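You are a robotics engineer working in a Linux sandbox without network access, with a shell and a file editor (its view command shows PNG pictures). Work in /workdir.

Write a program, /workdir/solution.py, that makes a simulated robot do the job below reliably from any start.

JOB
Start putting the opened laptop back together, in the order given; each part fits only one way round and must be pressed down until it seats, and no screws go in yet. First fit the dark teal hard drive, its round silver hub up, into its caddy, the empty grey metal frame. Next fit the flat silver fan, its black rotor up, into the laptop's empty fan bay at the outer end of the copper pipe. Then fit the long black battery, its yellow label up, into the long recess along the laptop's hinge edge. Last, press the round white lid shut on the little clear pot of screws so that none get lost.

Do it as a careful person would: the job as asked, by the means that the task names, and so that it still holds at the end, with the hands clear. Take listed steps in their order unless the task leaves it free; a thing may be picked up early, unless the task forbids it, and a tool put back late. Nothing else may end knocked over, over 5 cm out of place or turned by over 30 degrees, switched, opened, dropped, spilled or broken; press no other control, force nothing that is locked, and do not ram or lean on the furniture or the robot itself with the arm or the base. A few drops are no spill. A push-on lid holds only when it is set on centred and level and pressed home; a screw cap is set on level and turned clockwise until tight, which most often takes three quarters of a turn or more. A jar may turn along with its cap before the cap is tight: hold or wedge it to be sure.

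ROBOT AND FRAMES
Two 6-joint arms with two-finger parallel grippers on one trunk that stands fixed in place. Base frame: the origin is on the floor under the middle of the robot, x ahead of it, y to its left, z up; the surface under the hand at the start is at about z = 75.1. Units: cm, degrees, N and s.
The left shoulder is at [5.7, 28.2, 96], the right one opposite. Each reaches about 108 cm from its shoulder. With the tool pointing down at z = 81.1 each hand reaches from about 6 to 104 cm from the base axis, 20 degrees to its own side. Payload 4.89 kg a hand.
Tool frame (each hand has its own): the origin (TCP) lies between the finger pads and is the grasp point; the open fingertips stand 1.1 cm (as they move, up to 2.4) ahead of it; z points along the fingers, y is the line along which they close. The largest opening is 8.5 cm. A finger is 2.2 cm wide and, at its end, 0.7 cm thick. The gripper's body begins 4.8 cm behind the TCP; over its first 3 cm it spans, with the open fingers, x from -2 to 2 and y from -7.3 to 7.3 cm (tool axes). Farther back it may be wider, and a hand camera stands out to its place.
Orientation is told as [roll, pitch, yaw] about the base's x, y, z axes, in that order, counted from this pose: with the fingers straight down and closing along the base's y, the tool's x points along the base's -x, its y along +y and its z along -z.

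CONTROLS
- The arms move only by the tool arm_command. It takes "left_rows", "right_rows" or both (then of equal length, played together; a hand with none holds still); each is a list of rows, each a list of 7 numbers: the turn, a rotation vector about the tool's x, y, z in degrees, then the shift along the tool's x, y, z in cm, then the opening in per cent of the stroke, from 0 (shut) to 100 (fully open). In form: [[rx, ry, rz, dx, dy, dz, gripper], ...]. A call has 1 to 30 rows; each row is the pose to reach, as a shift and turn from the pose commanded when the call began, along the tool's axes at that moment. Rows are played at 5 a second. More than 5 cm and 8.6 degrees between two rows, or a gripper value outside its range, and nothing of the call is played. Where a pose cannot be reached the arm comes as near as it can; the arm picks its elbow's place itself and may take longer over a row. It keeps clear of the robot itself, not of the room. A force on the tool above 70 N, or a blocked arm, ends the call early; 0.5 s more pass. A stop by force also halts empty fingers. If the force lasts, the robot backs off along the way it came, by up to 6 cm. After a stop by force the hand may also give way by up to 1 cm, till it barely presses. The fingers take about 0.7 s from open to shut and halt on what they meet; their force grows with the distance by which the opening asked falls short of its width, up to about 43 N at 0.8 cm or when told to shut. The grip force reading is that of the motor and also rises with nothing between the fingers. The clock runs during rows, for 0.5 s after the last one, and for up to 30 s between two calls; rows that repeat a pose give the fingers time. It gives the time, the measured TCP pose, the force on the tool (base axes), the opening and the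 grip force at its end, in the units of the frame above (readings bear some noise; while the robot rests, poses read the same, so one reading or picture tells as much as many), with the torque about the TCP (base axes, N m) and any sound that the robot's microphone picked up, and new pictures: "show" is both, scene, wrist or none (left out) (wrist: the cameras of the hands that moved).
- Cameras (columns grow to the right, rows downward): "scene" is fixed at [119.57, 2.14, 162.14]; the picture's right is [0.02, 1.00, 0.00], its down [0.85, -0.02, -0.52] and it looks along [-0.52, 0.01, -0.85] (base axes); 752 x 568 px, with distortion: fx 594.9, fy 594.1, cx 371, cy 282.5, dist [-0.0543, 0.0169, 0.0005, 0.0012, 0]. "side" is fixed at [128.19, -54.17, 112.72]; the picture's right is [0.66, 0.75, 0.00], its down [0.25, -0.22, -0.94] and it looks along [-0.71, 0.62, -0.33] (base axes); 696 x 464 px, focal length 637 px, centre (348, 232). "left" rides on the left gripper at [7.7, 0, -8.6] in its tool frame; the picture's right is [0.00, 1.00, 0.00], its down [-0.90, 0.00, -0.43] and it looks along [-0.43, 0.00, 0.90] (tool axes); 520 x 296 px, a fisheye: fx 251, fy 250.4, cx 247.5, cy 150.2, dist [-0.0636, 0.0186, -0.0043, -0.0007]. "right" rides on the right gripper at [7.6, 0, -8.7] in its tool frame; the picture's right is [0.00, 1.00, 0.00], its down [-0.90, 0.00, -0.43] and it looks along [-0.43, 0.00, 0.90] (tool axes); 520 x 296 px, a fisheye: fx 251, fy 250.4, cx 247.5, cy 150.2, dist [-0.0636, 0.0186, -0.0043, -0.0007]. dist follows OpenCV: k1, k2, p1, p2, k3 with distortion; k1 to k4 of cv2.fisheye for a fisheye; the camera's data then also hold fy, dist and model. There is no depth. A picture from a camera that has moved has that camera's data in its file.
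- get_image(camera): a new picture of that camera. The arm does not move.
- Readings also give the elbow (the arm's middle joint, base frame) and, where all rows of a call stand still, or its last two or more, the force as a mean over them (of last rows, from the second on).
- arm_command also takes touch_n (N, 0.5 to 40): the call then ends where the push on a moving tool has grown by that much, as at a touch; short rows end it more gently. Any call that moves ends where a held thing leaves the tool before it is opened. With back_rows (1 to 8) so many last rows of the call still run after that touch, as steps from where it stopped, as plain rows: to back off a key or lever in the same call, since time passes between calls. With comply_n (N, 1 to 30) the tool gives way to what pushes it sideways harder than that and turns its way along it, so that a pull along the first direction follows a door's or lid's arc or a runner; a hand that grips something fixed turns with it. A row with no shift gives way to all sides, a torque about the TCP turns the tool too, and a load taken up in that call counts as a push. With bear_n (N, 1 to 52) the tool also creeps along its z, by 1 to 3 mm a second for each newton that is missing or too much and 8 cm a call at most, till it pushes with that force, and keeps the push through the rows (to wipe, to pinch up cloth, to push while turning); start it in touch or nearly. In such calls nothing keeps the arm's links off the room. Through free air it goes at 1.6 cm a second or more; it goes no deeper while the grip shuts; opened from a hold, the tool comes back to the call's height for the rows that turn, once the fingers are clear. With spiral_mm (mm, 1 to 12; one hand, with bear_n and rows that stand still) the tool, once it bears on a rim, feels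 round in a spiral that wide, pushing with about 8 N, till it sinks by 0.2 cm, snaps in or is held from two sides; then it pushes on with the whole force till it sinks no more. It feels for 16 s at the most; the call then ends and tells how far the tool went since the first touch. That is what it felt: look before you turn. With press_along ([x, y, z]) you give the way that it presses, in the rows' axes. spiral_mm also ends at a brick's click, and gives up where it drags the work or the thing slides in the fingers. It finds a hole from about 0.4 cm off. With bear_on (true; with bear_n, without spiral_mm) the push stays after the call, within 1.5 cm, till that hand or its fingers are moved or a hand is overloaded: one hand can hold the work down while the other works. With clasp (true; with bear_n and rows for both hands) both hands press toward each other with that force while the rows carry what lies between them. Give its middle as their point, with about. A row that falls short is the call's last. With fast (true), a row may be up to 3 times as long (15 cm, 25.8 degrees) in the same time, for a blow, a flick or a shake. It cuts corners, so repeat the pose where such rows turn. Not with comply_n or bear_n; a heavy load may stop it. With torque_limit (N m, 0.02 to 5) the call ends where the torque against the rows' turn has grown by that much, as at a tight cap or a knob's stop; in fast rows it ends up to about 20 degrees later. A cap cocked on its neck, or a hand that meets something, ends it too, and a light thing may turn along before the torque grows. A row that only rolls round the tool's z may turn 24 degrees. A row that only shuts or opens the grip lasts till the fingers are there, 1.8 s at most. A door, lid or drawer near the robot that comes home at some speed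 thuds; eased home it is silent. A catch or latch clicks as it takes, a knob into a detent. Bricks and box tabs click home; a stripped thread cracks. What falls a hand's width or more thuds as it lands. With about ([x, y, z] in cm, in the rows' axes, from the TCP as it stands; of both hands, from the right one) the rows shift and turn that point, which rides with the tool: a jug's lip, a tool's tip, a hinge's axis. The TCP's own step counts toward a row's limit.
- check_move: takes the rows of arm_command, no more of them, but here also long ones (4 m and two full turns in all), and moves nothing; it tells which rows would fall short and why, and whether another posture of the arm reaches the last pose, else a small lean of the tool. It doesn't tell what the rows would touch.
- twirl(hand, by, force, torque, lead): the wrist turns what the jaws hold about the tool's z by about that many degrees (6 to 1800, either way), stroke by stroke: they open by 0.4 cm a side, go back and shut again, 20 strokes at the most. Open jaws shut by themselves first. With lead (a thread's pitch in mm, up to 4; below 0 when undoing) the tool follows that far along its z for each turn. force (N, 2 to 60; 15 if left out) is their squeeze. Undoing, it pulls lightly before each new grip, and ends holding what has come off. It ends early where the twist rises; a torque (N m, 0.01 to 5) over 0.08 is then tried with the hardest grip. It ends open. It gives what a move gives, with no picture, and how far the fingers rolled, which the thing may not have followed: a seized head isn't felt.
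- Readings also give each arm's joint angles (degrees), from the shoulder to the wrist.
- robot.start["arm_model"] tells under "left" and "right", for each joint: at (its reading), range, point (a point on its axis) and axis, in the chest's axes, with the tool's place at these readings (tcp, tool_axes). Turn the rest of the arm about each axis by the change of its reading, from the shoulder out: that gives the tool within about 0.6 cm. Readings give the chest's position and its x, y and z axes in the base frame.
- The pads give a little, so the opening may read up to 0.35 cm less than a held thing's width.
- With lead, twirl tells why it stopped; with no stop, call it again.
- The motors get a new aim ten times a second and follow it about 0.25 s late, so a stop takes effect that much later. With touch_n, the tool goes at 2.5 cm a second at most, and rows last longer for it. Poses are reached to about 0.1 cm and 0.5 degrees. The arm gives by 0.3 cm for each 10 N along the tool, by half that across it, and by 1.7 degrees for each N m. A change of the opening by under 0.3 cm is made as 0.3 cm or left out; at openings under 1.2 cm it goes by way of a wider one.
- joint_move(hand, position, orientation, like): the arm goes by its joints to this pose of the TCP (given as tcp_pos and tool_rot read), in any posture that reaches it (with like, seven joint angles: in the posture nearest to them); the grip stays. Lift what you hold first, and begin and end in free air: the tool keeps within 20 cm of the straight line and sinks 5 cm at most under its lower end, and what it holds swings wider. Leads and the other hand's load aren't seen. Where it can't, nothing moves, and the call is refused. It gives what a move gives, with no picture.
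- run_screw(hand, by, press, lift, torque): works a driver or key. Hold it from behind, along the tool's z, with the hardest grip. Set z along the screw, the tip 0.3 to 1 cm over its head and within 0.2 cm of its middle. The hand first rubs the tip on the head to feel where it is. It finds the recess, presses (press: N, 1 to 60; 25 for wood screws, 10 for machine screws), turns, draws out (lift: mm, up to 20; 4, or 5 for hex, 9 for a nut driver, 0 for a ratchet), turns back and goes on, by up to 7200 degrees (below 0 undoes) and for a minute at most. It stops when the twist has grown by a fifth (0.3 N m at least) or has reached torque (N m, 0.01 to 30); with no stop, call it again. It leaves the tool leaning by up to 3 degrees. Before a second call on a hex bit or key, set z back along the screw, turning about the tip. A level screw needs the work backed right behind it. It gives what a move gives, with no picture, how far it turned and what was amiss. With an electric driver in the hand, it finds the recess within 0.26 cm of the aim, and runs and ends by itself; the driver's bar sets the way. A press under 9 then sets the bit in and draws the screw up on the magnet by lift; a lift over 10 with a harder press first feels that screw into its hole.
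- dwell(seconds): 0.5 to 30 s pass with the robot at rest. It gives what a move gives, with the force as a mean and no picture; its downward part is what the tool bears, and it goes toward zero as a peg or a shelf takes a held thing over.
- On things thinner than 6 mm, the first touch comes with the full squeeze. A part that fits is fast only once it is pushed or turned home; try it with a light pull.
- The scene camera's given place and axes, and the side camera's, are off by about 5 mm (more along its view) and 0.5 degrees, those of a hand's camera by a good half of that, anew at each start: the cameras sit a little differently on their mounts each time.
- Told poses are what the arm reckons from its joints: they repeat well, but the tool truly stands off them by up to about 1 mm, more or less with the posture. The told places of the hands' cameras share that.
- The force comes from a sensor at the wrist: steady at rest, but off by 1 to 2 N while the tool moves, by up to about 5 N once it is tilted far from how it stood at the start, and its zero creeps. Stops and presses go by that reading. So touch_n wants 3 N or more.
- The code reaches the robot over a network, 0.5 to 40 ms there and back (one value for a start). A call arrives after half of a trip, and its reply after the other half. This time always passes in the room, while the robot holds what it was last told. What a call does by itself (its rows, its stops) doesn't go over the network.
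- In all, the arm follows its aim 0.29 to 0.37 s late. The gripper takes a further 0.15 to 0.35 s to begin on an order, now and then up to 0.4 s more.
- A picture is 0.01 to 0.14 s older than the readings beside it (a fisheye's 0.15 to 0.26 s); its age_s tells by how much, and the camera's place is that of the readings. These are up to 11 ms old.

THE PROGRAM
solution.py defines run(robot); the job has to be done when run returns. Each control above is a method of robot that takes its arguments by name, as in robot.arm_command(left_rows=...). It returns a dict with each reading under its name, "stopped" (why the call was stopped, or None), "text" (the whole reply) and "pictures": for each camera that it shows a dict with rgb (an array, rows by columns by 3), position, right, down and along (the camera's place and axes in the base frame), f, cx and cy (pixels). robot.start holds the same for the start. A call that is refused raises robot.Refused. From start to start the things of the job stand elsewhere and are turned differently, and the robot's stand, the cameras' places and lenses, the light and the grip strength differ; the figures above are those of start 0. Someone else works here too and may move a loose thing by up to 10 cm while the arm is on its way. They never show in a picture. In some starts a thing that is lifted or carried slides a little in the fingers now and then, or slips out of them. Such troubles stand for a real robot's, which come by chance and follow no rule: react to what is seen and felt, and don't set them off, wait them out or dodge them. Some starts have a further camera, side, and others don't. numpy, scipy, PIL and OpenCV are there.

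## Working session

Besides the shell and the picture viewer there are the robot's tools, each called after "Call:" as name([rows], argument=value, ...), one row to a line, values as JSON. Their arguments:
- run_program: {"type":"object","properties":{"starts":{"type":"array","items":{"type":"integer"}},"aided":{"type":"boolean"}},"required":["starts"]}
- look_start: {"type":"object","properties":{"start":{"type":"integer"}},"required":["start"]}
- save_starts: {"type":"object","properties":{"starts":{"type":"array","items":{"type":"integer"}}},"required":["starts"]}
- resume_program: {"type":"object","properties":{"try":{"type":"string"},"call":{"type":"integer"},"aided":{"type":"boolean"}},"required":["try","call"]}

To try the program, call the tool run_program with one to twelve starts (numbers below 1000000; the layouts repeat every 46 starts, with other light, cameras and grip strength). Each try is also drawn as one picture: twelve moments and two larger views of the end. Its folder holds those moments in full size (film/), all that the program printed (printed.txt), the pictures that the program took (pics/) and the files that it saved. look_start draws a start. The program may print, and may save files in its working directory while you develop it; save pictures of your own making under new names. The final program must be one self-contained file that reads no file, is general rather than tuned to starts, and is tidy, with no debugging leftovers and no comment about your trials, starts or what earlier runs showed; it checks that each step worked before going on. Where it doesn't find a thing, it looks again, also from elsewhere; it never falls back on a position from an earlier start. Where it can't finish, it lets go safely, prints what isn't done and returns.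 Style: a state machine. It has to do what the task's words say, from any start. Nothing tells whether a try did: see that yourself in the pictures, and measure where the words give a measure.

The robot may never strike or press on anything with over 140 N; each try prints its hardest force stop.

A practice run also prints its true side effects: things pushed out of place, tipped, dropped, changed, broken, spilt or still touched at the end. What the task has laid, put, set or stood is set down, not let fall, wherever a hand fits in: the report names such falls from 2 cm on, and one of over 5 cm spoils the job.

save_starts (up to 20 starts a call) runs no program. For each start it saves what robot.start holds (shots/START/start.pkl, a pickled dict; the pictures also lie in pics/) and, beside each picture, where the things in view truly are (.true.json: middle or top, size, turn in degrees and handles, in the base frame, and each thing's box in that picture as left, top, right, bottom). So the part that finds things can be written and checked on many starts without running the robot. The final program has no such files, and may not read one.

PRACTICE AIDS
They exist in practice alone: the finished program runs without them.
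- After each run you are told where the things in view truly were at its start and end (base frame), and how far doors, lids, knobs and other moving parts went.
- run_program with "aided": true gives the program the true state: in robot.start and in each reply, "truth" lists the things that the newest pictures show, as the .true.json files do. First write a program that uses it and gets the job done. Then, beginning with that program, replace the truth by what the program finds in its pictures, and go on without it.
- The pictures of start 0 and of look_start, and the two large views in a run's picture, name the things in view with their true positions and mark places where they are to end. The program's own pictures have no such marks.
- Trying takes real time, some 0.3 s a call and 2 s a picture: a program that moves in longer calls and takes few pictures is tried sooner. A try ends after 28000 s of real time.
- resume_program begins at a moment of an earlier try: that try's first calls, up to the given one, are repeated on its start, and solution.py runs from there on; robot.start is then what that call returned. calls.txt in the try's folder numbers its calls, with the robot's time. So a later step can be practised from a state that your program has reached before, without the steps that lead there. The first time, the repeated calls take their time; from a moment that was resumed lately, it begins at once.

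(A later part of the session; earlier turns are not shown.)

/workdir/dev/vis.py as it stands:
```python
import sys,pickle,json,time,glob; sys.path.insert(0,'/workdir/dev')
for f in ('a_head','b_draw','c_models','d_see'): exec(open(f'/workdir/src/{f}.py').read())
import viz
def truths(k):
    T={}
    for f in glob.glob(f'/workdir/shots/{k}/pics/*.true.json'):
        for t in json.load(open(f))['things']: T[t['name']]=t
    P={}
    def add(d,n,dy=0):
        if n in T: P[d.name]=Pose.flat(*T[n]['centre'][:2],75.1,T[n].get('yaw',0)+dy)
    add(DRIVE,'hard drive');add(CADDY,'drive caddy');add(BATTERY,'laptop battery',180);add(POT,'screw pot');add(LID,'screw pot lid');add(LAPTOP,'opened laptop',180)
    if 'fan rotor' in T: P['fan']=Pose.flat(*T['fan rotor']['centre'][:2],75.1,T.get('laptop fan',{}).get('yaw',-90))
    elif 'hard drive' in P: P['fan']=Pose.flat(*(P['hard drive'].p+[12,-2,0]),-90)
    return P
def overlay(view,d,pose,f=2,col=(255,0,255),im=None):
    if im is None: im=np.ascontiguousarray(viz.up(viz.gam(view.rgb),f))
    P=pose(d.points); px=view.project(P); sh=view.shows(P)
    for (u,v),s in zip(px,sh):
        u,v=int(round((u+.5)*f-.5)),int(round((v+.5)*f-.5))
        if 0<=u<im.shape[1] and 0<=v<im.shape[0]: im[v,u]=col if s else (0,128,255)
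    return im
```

```bash
cd /workdir; for s in 69 83 89 101; do echo == $s; grep -B3 -A1 -E "out of reach|limit at" runs/021_start$s/trace.txt | cut -c1-300 | head -40; done
```

```text
== 69
t162 c86 JUDGE hard drive [left] miss (17.28 3.09 -0.06 | -121.22 t0.0) snapped False
t162 c86 PLAN hard drive [left] 
t162 c86 PICK hard drive [left] right 0 -5 spare 2.0 0.2 aside None
      >> t177 right hand out of reach, approached as far as the arm can: row 3 (row 3: joint 3 at its end (1 is at the shoulder); short by 1.8 cm and 0.0 degrees)
Stopped: the right arm cannot get where it has to
== 83
     v62 caddy (92.67 -1.16 75.10 | -146.35 t0.0) fit 0.81 shown 0.71 moved 0.22 
t446 c285 JUDGE hard drive [left] miss (-0.05 0.06 -0.06 | 0.12 t0.0) snapped False
t446 c285 PRESS hard drive [left] 
      >> t462 right hand out of reach, approached as far as the arm can: row 4 (row 4: joint 3 at its end (1 is at the shoulder); short by 1.1 cm and 0.0 degrees)
Stopped: the right arm cannot get where it has to
== 89
     v18 caddy (89.44 -2.26 75.10 | 104.87 t0.0) fit 0.81 shown 0.71 moved 0.16 
t168 c91 JUDGE hard drive [left] miss (0.16 -0.20 -0.06 | -0.72 t0.0) snapped False
t168 c91 PRESS hard drive [left] 
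      >> t184 right hand out of reach, approached as far as the arm can: row 3 (row 3: joint 3 at its end (1 is at the shoulder); short by 0.6 cm and 0.0 degrees)
     v19 hard drive (89.88 -2.49 75.10 | 104.06 t0.0) fit 0.64 shown 0.68 moved 0.18 
--
     v20 caddy (89.56 -2.34 75.10 | 104.76 t0.0) fit 0.80 shown 0.71 moved 0.14 
t212 c116 JUDGE hard drive [right] miss (-0.00 -0.04 -0.06 | -0.05 t0.0) snapped True
t212 c116 FIND fan [right] 
      >> t216 right hand out of reach, approached as far as the arm can: row 5 (row 5: joint 3 at its end (1 is at the shoulder); short by 1.8 cm and 0.0 degrees)
      >> t216 right hand out of reach, approached as far as the arm can: row 1 (row 1: joint 3 at its end (1 is at the shoulder); short by 1.2 cm and 0.0 degrees)
      >> t229 left hand out of reach, approached as far as the arm can: row 1 (row 1: joint 3 at its end (1 is at the shoulder); short by 0.8 cm and 0.0 degrees)
     v21 REC fan (96.03 20.96 75.10 | -90.02 t0.0) fit 0.99 shown 1.00 [1.0, 0.99, 1.0, 0.99, 0.05, 0.05, 1.0, 0.99, 0.17]
--
      >> t398 heard: snap
     push [3, 8, 12, 18, 6] sank 0.18 True
t400 c238 LET_GO battery [left] held (0.02 0.03 -2.50 | -179.97 t0.4) w 3.29 miss (0.05 0.02 -0.04 | 0.21 t0.1)
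      >> t402 STOP stopped in row 1 (left hand): the force on the tool passed its limit at 70 N (the readings are from 
t404 c240 FIND battery [left] 
== 101
t47 c23 JUDGE hard drive [left] miss (-25.25 -20.95 -0.06 | 119.67 t0.0) snapped False
t47 c23 PLAN hard drive [left] 
t47 c23 PICK hard drive [left] right 0 5 spare 2.3 9.7 aside None
      >> t49 left hand out of reach, approached as far as the arm can: row 6 (row 6: joint 3 at its end (1 is at the shoulder); short by 2.7 cm and 0.0 degrees)
      >> t50 left hand out of reach, approached as far as the arm can: row 1 (row 1: joint 3 at its end (1 is at the shoulder); short by 1.9 cm and 1.0 degrees)
     v6 laptop (44.68 13.35 75.10 | 91.34 t0.0) fit 0.94 shown 1.51 moved 0.05 [ 0.44  0.29  0.16 -0.04  0.13 -0.18]
--
     v16 REC hard drive (81.96 -15.90 75.32 | -121.10 t2.4) fit 0.99 shown 1.00 [0.14, 0.99, 0.8, 0.16, 0.09, 0.99, 0.8, 0.07]
     v16 caddy (80.32 -14.97 75.10 | -116.66 t0.0) fit 0.07 shown 0.57 moved 0.35 
     v17 REC caddy None [0.09, 0.35]
      >> t175 left hand out of reach, approached as far as the arm can: row 2 (row 2: joint 3 at its end (1 is at the shoulder); short by 0.7 cm and 0.0 degrees)
     v19 REC caddy None [0.09, 0.26, 0.28]
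--
     v35 REC caddy None [0.18, 0.18, 0.16]
     v36 REC caddy None [0.11, 0.2, 0.12]
     v37 REC caddy None [0.02, 0.15, 0.08]
      >> t296 left hand out of reach, approached as far as the arm can: row 2 (row 2: joint 3 at its end (1 is at the shoulder); short by 0.7 cm and 0.0 degrees)
     v39 REC caddy None [0.1, 0.23, 0.05]
```

```bash
cd /workdir && sed -n 8,48p runs/021_start101/trace.txt | cut -c1-150; for s in 83 98; do echo == $s; grep -B5 -A6 -E "pop" runs/021_start$s/trace.txt | cut -c1-150; done; echo == 63; awk '/CARRY hard/{f=1} /FIND fan/{exit} f' runs/021_start63/trace.txt | cut -c1-150
```

```text
t47 c23 PICK hard drive [left] right 0 5 spare 2.3 9.7 aside None
      >> t49 left hand out of reach, approached as far as the arm can: row 6 (row 6: joint 3 at its end (1 is at the shoulder); short by 2.7 cm and 0.
      >> t50 left hand out of reach, approached as far as the arm can: row 1 (row 1: joint 3 at its end (1 is at the shoulder); short by 1.9 cm and 1.
     v6 laptop (44.68 13.35 75.10 | 91.34 t0.0) fit 0.94 shown 1.51 moved 0.05 [ 0.44  0.29  0.16 -0.04  0.13 -0.18]
     v9 hard drive (74.04 17.97 75.10 | 0.08 t0.0) fit 0.99 shown 1.00 moved 0.04 
     feel True off goal (0.03 0.02 0.23 | -0.08 t0.4) tip -0.02 F [-0.7 -0.1  1.2] w 8.13
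     v10 hard drive (74.04 17.98 75.10 | 0.11 t0.0) fit 0.95 shown 1.00 moved 0.01 
     v11 HELD (-0.07 0.01 -2.01 | 0.11 t5.4) [0.94, 0.94, 0.94, 0.94]
t98 c51 CARRY hard drive [right] held (-0.07 0.01 -2.01 | 0.11 t5.4) w 6.95
     v12 HELD (-0.08 0.02 -2.01 | 0.06 t5.4) [0.94, 0.96, 0.96, 0.95]
     v13 HELD (-0.13 0.09 -2.01 | 0.06 t5.4) [0.94, 0.97, 0.97, 0.97]
     v13 caddy (79.30 -14.83 75.10 | -119.87 t0.0) fit 0.48 shown 0.36 moved 0.06 
t104 c56 LOWER hard drive [right] held (-0.13 0.09 -2.01 | 0.06 t5.4) w 6.95
     v14 HELD (-0.16 0.09 -2.01 | 0.08 t5.4) [0.93, 0.97, 0.97, 0.97]
     v14 caddy (79.33 -14.79 75.10 | -119.87 t0.0) fit 0.52 shown 0.09 moved 0.06 
     feel True off goal (-0.00 -0.05 0.69 | -0.03 t0.2) tip 0.94 F [-0.2 -0.1  2.3] w 6.95
     feel True off goal (0.12 0.04 1.05 | -0.04 t0.2) tip 1.07 F [ 0.7  0.  -0.2] w 6.95
t125 c70 LOWER hard drive [right] held (-0.16 0.09 -2.01 | 0.08 t5.4) w 6.95
     v15 HELD (-0.16 0.08 -2.02 | 0.12 t5.4) [0.96, 0.97, 0.97, 0.97]
     v15 caddy (79.84 -15.10 75.10 | -119.89 t0.0) fit 0.45 shown 0.08 moved 0.20 
     feel True off goal (0.05 0.02 0.68 | -0.07 t0.1) tip 0.94 F [ 0.4 -0.6  1.5] w 6.95
      >> t142 STOP stopped in row 4 (right hand): the held thing left the tool; the commanded pose is now the measured 
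     feel True off goal (0.11 0.04 1.20 | 0.02 t1.5) tip 1.00 F [-0.3  0.1  0. ] w 6.05
t143 c84 LET_GO hard drive [right] held (-0.16 0.08 -2.02 | 0.12 t5.4) w 6.05 miss (0.33 0.01 0.85 | -0.11 t1.5)
t147 c86 FIND hard drive [right] 
     v16 REC hard drive (81.96 -15.90 75.32 | -121.10 t2.4) fit 0.99 shown 1.00 [0.14, 0.99, 0.8, 0.16, 0.09, 0.99, 0.8, 0.07]
     v16 caddy (80.32 -14.97 75.10 | -116.66 t0.0) fit 0.07 shown 0.57 moved 0.35 
     v17 REC caddy None [0.09, 0.35]
      >> t175 left hand out of reach, approached as far as the arm can: row 2 (row 2: joint 3 at its end (1 is at the shoulder); short by 0.7 cm and 0
     v19 REC caddy None [0.09, 0.26, 0.28]
     v20 REC caddy None [0.21, 0.21, 0.22]
     v21 REC caddy None [0.2, 0.21, 0.07]
     v23 REC caddy None [0.12, 0.06, 0.06]
     v24 REC caddy None [0.28, 0.25, 0.04]
     v25 REC caddy None [0.18, 0.06, 0.16]
     v27 REC caddy None [0.04, 0.15, 0.08]
     v28 REC caddy None [0.08, 0.08]
     v29 REC caddy None [0.12, 0.24, 0.11]
     v31 REC caddy None [0.1, 0.18, 0.1]
     v32 REC caddy None [0.19, 0.19, 0.17]
     v33 REC caddy None [0.06, 0.11, 0.08]
== 83
     v49 laptop (51.57 22.69 75.10 | 85.83 t0.0) fit 0.95 shown 0.32 moved 0.03 
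     feel True off goal (-0.05 -0.02 0.41 | 0.28 t0.2) tip 1.23 F [ 0.5  1.1 -0.5] w 7.23
      >> t351 heard: snap
     push [3, 9, 14, 3] sank 0.05 True
t354 c224 LET_GO fan [left] held (0.78 -0.53 -1.65 | 0.21 t0.2) w 7.23 miss (0.02 -0.00 0.01 | 0.28 t0.1)
      >> t356 heard: pop
      >> t358 heard: snap
t358 c226 FIND fan [left] 
     v50 REC fan (46.60 34.29 76.09 | -94.21 t0.5) fit 0.97 shown 1.00 [0.97, 0.97, 0.28, 0.3, 0.97, 0.19]
     v50 laptop (51.53 22.69 75.10 | 85.82 t0.0) fit 0.92 shown 0.61 moved 0.04 
t364 c230 JUDGE fan [left] miss (0.03 0.01 -0.06 | -0.04 t0.5) snapped True
t364 c230 FIND battery [left] 
--
     v59 HELD (0.09 0.04 -2.45 | -179.95 t0.3) [0.99, 1.0, 0.9, 0.87]
     v59 laptop (51.53 22.67 75.10 | 85.76 t0.0) fit 0.91 shown 0.13 moved 0.03 
t409 c261 LOWER battery [left] held (0.09 0.04 -2.45 | -179.95 t0.3) w 3.27
     v60 HELD (0.07 0.04 -2.45 | -179.96 t0.3) [1.0, 1.0, 0.9, 0.87]
     v60 laptop (51.57 22.64 75.10 | 85.74 t0.0) fit 0.86 shown 0.13 moved 0.05 
      >> t420 heard: pop
     feel True off goal (0.00 0.01 0.55 | 0.01 t0.5) tip 1.47 F [ 0.   0.1 -1.7] w 3.27
      >> t425 heard: snap
     push [3, 10, 12, 18, 4] sank 0.17 True
t428 c275 LET_GO battery [left] held (0.07 0.04 -2.45 | -179.96 t0.3) w 3.27 miss (0.02 0.01 0.03 | -0.10 t0.6)
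t432 c277 FIND battery [left] 
     v61 REC battery (40.88 22.79 76.17 | 85.84 t2.3) fit 0.99 shown 1.00 [0.99, 0.99, 0.17, 0.16, 0.99, 0.2]
== 98
     v46 laptop (49.69 13.34 75.10 | 91.52 t0.0) fit 0.89 shown 0.32 moved 0.02 
     feel True off goal (-0.02 -0.03 0.49 | 0.22 t0.3) tip 1.33 F [-0.8  0.2 -0.4] w 7.24
      >> t302 heard: snap
     push [0, 8, 6] sank 0.13 True
t304 c202 LET_GO fan [left] held (0.77 -0.56 -1.66 | -0.06 t0.2) w 7.24 miss (0.02 0.04 0.02 | 0.22 t0.2)
      >> t307 heard: pop
t308 c204 FIND fan [left] 
     v47 REC fan (43.56 24.38 76.07 | -88.41 t0.4) fit 0.99 shown 1.00 [0.98, 0.99, 0.33, 0.33, 0.98, 0.32]
     v47 laptop (49.63 13.32 75.10 | 91.53 t0.0) fit 0.94 shown 0.58 moved 0.07 
t314 c208 JUDGE fan [left] miss (0.02 0.01 -0.08 | 0.06 t0.4) snapped False
t314 c208 PRESS fan [left] 
     v48 fan (43.59 24.41 76.07 | -88.17 t0.4) fit 0.97 shown 0.81 moved 0.04 
== 63
t136 c78 CARRY hard drive [right] held (-0.12 0.00 -2.15 | -0.05 t15.2) w 6.96
     v18 HELD (-0.09 0.02 -2.16 | -0.02 t15.2) [0.96, 0.96, 0.98, 0.96]
     v19 HELD (-0.17 -0.04 -2.25 | 0.03 t17.2) [0.4, 0.98, 0.98, 0.98]
     v19 caddy (94.00 -6.63 75.10 | 57.41 t0.0) fit 0.54 shown 0.29 moved 0.08 
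t140 c82 LOWER hard drive [right] held (-0.17 -0.04 -2.25 | 0.03 t17.2) w 6.96
     v20 HELD (-0.17 -0.06 -2.25 | 0.05 t17.2) [0.98, 0.97, 0.99, 0.98]
     v20 caddy (94.02 -6.64 75.10 | 57.40 t0.0) fit 0.70 shown 0.17 moved 0.02 
     feel True off goal (0.22 -0.05 0.67 | 0.04 t0.3) tip 0.98 F [-0.7 -1.6  1.5] w 6.96
     feel True off goal (0.26 -0.02 0.96 | -0.23 t0.5) tip 1.03 F [-0.8 -0.6 -0.1] w 6.96
t159 c96 LOWER hard drive [right] held (-0.17 -0.06 -2.25 | 0.05 t17.2) w 6.96
     v21 HELD (-0.18 -0.05 -2.25 | -0.05 t17.2) [1.0, 1.0, 0.99, 1.0]
     v21 caddy (93.46 -6.38 75.10 | 57.38 t0.0) fit 0.57 shown 0.17 moved 0.23 
     feel True off goal (0.18 -0.02 0.73 | 0.04 t0.2) tip 1.03 F [-1.  -0.7  0.2] w 6.96
     feel True off goal (0.19 -0.02 0.71 | -0.01 t0.1) tip 0.78 F [-0.8 -1.4  0. ] w 6.96
t177 c109 LET_GO hard drive [right] held (-0.18 -0.05 -2.25 | -0.05 t17.2) w 6.96 miss (0.32 -0.01 0.39 | -0.04 t0.1)
t180 c111 FIND hard drive [right] 
     v22 REC hard drive (93.02 -6.26 75.34 | 57.63 t1.9) fit 1.00 shown 1.00 [1.0, 0.65, 0.99, 0.65, 0.09, 0.09, 0.94, 0.07]
     v22 caddy (93.12 -6.12 75.10 | 57.59 t0.0) fit 0.88 shown 0.44 moved 0.04 
t185 c115 JUDGE hard drive [right] miss (0.38 -0.00 0.18 | 0.03 t1.9) snapped False
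t185 c115 PRESS hard drive [right] 
     v23 hard drive (93.00 -6.29 75.34 | 57.63 t1.9) fit 0.99 shown 0.83 moved 0.04 
     feel True off goal (0.18 0.08 0.60 | -0.12 t0.3) tip 0.97 F [-0.8 -1.4 -0.1] w 3.46
      >> t216 heard: snap
     push [7, 9, 12, 15, 19, 22, 25, 28, 31, 34, 38, 41, 44, 47, 34, 8] sank 0.81 True
      >> t220 STOP stopped in row 3 (right hand): the held thing left the tool; the commanded pose is now the measured 
t220 c139 FIND hard drive [right] 
     v24 REC hard drive (92.80 -6.44 75.10 | 57.85 t0.0) fit 0.99 shown 1.00 [0.98, 0.99, 0.98, 0.99, 0.09, 0.08, 0.91, 0.99, 0.08]
     v24 caddy (93.03 -6.00 75.10 | 57.77 t0.0) fit 0.88 shown 0.66 moved 0.16 
t225 c143 JUDGE hard drive [right] miss (0.05 -0.05 -0.06 | 0.08 t0.0) snapped True
```

```bash
cd /workdir && python dev/show.py 021_start101 13,14,15,16 1.5
```

```text
(no output)
```

View /workdir/tmp/a.png

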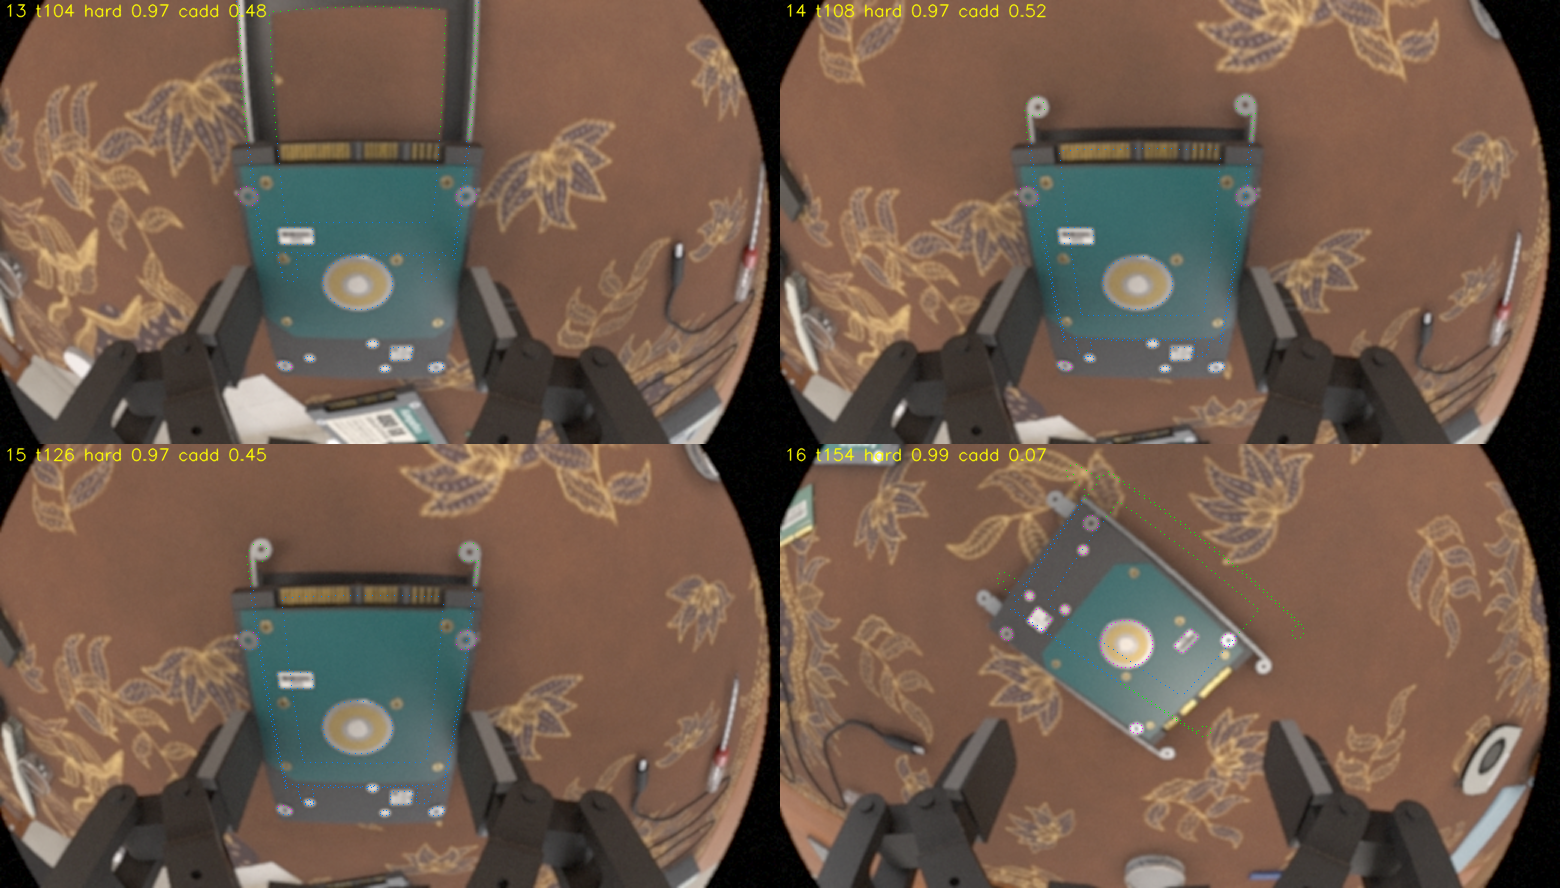

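```bash
cd /workdir && wc -l src/*.py && cat mk.sh
```

```text
   91 src/a_head.py
   85 src/b_draw.py
   65 src/c_models.py
  283 src/d_see.py
  181 src/e_arm.py
  530 src/f_job.py
 1235 total
#!/bin/bash
# usage: mk.sh final | mk.sh [extra files]  (debug build)
S="src/a_head.py src/b_draw.py src/c_models.py src/d_see.py src/e_arm.py src/f_job.py"
if [ "$1" = final ]; then cat $S > solution.py; else cat $S dev/dbg2.py "$@" > solution.py; fi; python -m py_compile solution.py
```

```bash
cd /workdir && cat src/a_head.py src/e_arm.py
```

```text
"""Put the hard drive, the fan and the battery back in place and shut the pot of screws.

Every thing is known by a small drawing of its top side. A drawing is searched for in a
picture, then fitted to the picture's edges, which gives the thing's pose. A state machine
takes each part through the same states: find, pick, carry, set down, inspect and press.
Units are cm, degrees and N; poses are in the robot's base frame.
"""
import re
from collections import Counter
from contextlib import suppress
from dataclasses import dataclass
from functools import cached_property
from itertools import product

import cv2
import numpy as np
from scipy.ndimage import gaussian_filter1d
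from scipy.spatial.transform import Rotation

UP = np.array([0.0, 0.0, 1.0])
FLIP = np.diag([-1.0, 1.0, -1.0])
TABLE_Z = 75.1
TABLE_AREA = ((31.0, 108.0), (-35.0, 40.0))


# ------------------------------------------------------------------ geometry

def wrap(angle):
    return (angle + 180.0) % 360.0 - 180.0


def turn(vector):
    return Rotation.from_rotvec(vector, degrees=True).as_matrix()


def along(angle):
    return np.array([np.cos(np.radians(angle)), np.sin(np.radians(angle)), 0.0])


class Pose:
    """A place p and the axes R (as columns) of a frame."""

    def __init__(self, p, R):
        self.p, self.R = np.array(p, float), np.array(R, float)

    @staticmethod
    def flat(x, y, z=0.0, yaw=0.0):
        return Pose([x, y, z], turn(UP * yaw))

    def __matmul__(self, other):
        return Pose(self.p + self.R @ other.p, self.R @ other.R)

    def __call__(self, points):
        return np.asarray(points, float) @ self.R.T + self.p

    def inverse(self):
        return Pose(-self.R.T @ self.p, self.R.T)

    def moved(self, shift):
        return Pose(self.p + shift, self.R)

    def raised(self, height):
        return self.moved(UP * height)

    def at_height(self, z):
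        return self.raised(z - self.p[2])

    def nudged(self, step):
        """The pose shifted by step[:3] and turned by step[3:], both along its own axes."""
        return self @ Pose(step[:3], turn(step[3:]))

    @property
    def yaw(self):
        return float(np.degrees(np.arctan2(self.R[1, 0] - self.R[0, 1], self.R[0, 0] + self.R[1, 1])))

    @property
    def tilt(self):
        return float(np.degrees(np.arccos(min(1.0, abs(self.R[2, 2])))))

    def levelled(self):
        return Pose.flat(*self.p, self.yaw)


def slant(angle):
    return float(np.sin(np.radians(abs(angle))))


def apart(a, b):
    """The level distance between two poses."""
    return float(np.linalg.norm((a.p - b.p)[:2]))



# ------------------------------------------------------------------ the hands

STROKE = 8.5
CAMERA_PLACE = np.array([-7.65, 0.0, 8.65])
TRAVEL_Z = TABLE_Z + 7.0
TOUCH = 3.5


def hand_pose(place, yaw, lean=0.0):
    """A hand that looks along yaw; with a lean above zero its fingers point that way too."""
    return Pose(place, turn(UP * yaw) @ turn([0.0, -lean, 0.0]))


def tips_at(spot, yaw, lean, opening):
    """The hand's pose with its fingertips either side of a spot, their lowest edge at its height."""
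    pose = hand_pose(spot, yaw, lean)
    return pose.raised(1.1 * slant(lean)).moved(pose.R[:, 2] * tip_reach(opening))


class Stuck(Exception):
    """The job cannot be finished."""


class Ear:
    """Follows the sounds: a part snaps as it seats, and pops as it comes out again."""

    def __init__(self):
        self.snapped = False        # the part in hand has seated
        self.loosened = False       # a part of an earlier step has come out

    def listen(self, reply):
        for line in re.findall(r"^heard.*", reply["text"], re.MULTILINE):
            for sound in re.findall(r"snap|click|pop", line):
                self.loosened |= sound == "pop" and not self.snapped
                self.snapped = sound != "pop"


class Hand:
    """An arm with its gripper and camera.

    Its poses are those of the tool frame stood upright: z runs up the fingers to the wrist,
    y is the line along which they close, and the camera looks along x.
    """

    def __init__(self, robot, side, ear):
        self.robot, self.side, self.ear = robot, side, ear
        self.sign = 1 if side == "left" else -1
        self.base = np.array([6.0, 42.0 * self.sign, 96.0])
        self.mount = None
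        self.read(robot.start)
        self.aim, self.order = self.pose, self.opening

    def read(self, reply):
        angles = Rotation.from_euler("xyz", reply[self.side + "_tool_rot"], degrees=True)
        self.pose = Pose(reply[self.side + "_tcp_pos"], angles.as_matrix())
        self.force = np.array(reply[self.side + "_wrist_force"], float)
        self.opening = reply[self.side + "_grip_width"]

    @property
    def tip_z(self):
        """The height of the fingertips' lowest edge."""
        return self.pose([0, 0, -tip_reach(self.opening)])[2] - 1.1 * abs(self.pose.R[2, 0])

    def posture(self, pose):
        """The arm's heading, how far it has to stretch and the angle of its last joint."""
        wrist = pose.p + 24.2 * pose.R[:, 2] - self.base
        offset = np.arcsin(min(1.0, 13.4 / np.hypot(*wrist[:2])))
        heading = np.degrees(np.arctan2(wrist[1], wrist[0]) + self.sign * offset)
        across = along(heading + 90)
        link = np.cross(across, pose.R[:, 2])
        link /= np.linalg.norm(link)
        joint = wrist - 10.0 * link
        roll = np.degrees(np.arctan2(np.cross(link, pose.R[:, 0]) @ pose.R[:, 2], link @ pose.R[:, 0]))
        return heading, float(np.linalg.norm(joint - across * (joint @ across))), float(roll)

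    def spare(self, pose):
        """How much reach is left at a pose; below zero the arm cannot get there."""
        _, stretch, roll = self.posture(pose)
        return min(stretch - 20.0, 80.6 - stretch, (171.0 - abs(roll)) / 4)

    def viewpoint(self, spot, height=16.0, swing=0.0):
        """The most upright pose in reach from which the camera looks at a spot on the table, or None."""
        yaw = self.posture(hand_pose(spot, 0.0))[0] + swing
        for lean in (0.0, 10.0, 20.0, 30.0):
            eye = np.r_[spot[:2], TABLE_Z + height] - along(yaw) * height * np.tan(np.radians(lean + 16))
            pose = hand_pose(eye, yaw, lean) @ Pose.flat(*-CAMERA_PLACE)
            if self.spare(pose) > 1.0:
                return pose
        return None

    def path(self, goal, step):
        """Poses from the present aim to the goal; the wrist turns the way that its range allows."""
        ends = []
        for pose in (self.aim, goal):
            heading = self.posture(pose)[0]
            lean = Rotation.from_matrix(pose.R @ turn(UP * -pose.yaw)).as_rotvec(degrees=True)
            ends.append(np.r_[pose.p, heading + wrap(pose.yaw - heading), lean])
        change = ends[1] - ends[0]
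        count = int(np.ceil(max(1, np.linalg.norm(change[:3]) / step, np.linalg.norm(change[3:]) / min(8, 3 * step))))
        ways = (ends[0] + change * k / count for k in range(1, count + 1))
        return [Pose(way[:3], turn(way[4:]) @ turn(UP * way[3])) for way in ways]

    def play(self, poses, **options):
        """Go through the poses; gives why the arm stopped early, or None."""
        for first in range(0, len(poses), 20):
            batch = poses[first:first + 20]
            steps = [self.aim.inverse() @ pose for pose in batch]
            rows = [np.r_[FLIP @ Rotation.from_matrix(step.R).as_rotvec(degrees=True), FLIP @ step.p,
                          np.clip(100 * self.order / STROKE, 0, 100)].tolist() for step in steps]
            reply = self.robot.arm_command(**{self.side + "_rows": rows}, **options)
            self.read(reply)
            self.ear.listen(reply)
            self.aim = batch[-1]
            astray = np.linalg.norm(self.pose.p - self.aim.p) > 1.0 + 0.06 * np.linalg.norm(self.force)
            if reply["stopped"] or astray or "out of reach" in reply["text"]:
                self.aim = self.pose
                return reply["stopped"] or "out of reach"
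        return None

    def move(self, goal, step=3.0, rest=0, **options):
        poses = self.path(goal, step)
        return self.play(poses + poses[-1:] * rest, **options)

    def fly(self, goal):
        """Take the empty hand up, across and down to a pose, and let it come to rest."""
        z = max(TRAVEL_Z, self.aim.p[2], goal.p[2])
        self.rise(z - self.aim.p[2], step=3.0)
        for pose, step, rest in ((goal.at_height(z), 3.0, 0), (goal, 2.0, 2)):
            if self.move(pose, step, rest) and np.linalg.norm(self.pose.p - pose.p) > 1.0:
                raise Stuck(f"the {self.side} arm cannot get where it has to")

    def steer(self, goal, step=1.0, **options):
        """A short move through free air that allows for how far the arm stands off its aim."""
        return self.move(goal @ self.pose.inverse() @ self.aim, step, **options)

    def settle(self, goal):
        for _ in range(3):
            self.steer(goal, rest=2)
            miss = goal.inverse() @ self.pose
            if np.linalg.norm(miss.p) < 0.05 and abs(miss.yaw) < 0.2:
                break

    def feel_down(self, goal, stage=3.0):
        """Sink straight to a pose, in stages of that depth; tells whether something was touched."""
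        depth = self.pose.p[2] - goal.p[2]
        heights = np.linspace(depth, 0.0, max(1, int(np.ceil(depth / stage))) + 1)[1:]
        return any(self.steer(goal.raised(height), 0.12, touch_n=TOUCH) for height in heights)

    def push(self, force):
        """Bear down on what is touched until it snaps or the force is reached, then ease off."""
        unloaded, top = self.force[2], self.pose.p[2]
        while self.force[2] - unloaded < force and top - self.aim.p[2] < 3.0:
            home = self.ear.snapped
            if self.move(self.aim.raised(-0.2), step=0.1) or home:
                break
        self.move(self.aim.at_height(max(self.aim.p[2], self.pose.p[2] - 0.15)), step=0.3, rest=1)

    def rise(self, height, step=1.0):
        goal = self.aim.raised(height)
        if height > 0.3 and self.move(goal, step):
            self.move(goal, step)

    def open_to(self, width):
        self.order = float(np.clip(width, 0.0, STROKE))
        self.play([self.aim] * 6)

    def park(self):
        self.order = STROKE
        self.fly(hand_pose([42.0, 50.0 * self.sign, 100.0], 0.0))

    def look(self):
        reply = self.robot.get_image(camera=self.side)
        self.ear.listen(reply)
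        return View(reply["pictures"][self.side], self.mount, self.pose @ Pose([0, 0, 0], FLIP), self.opening)

    def look_from(self, pose):
        self.order = STROKE
        self.fly(pose)
        return self.look()
```

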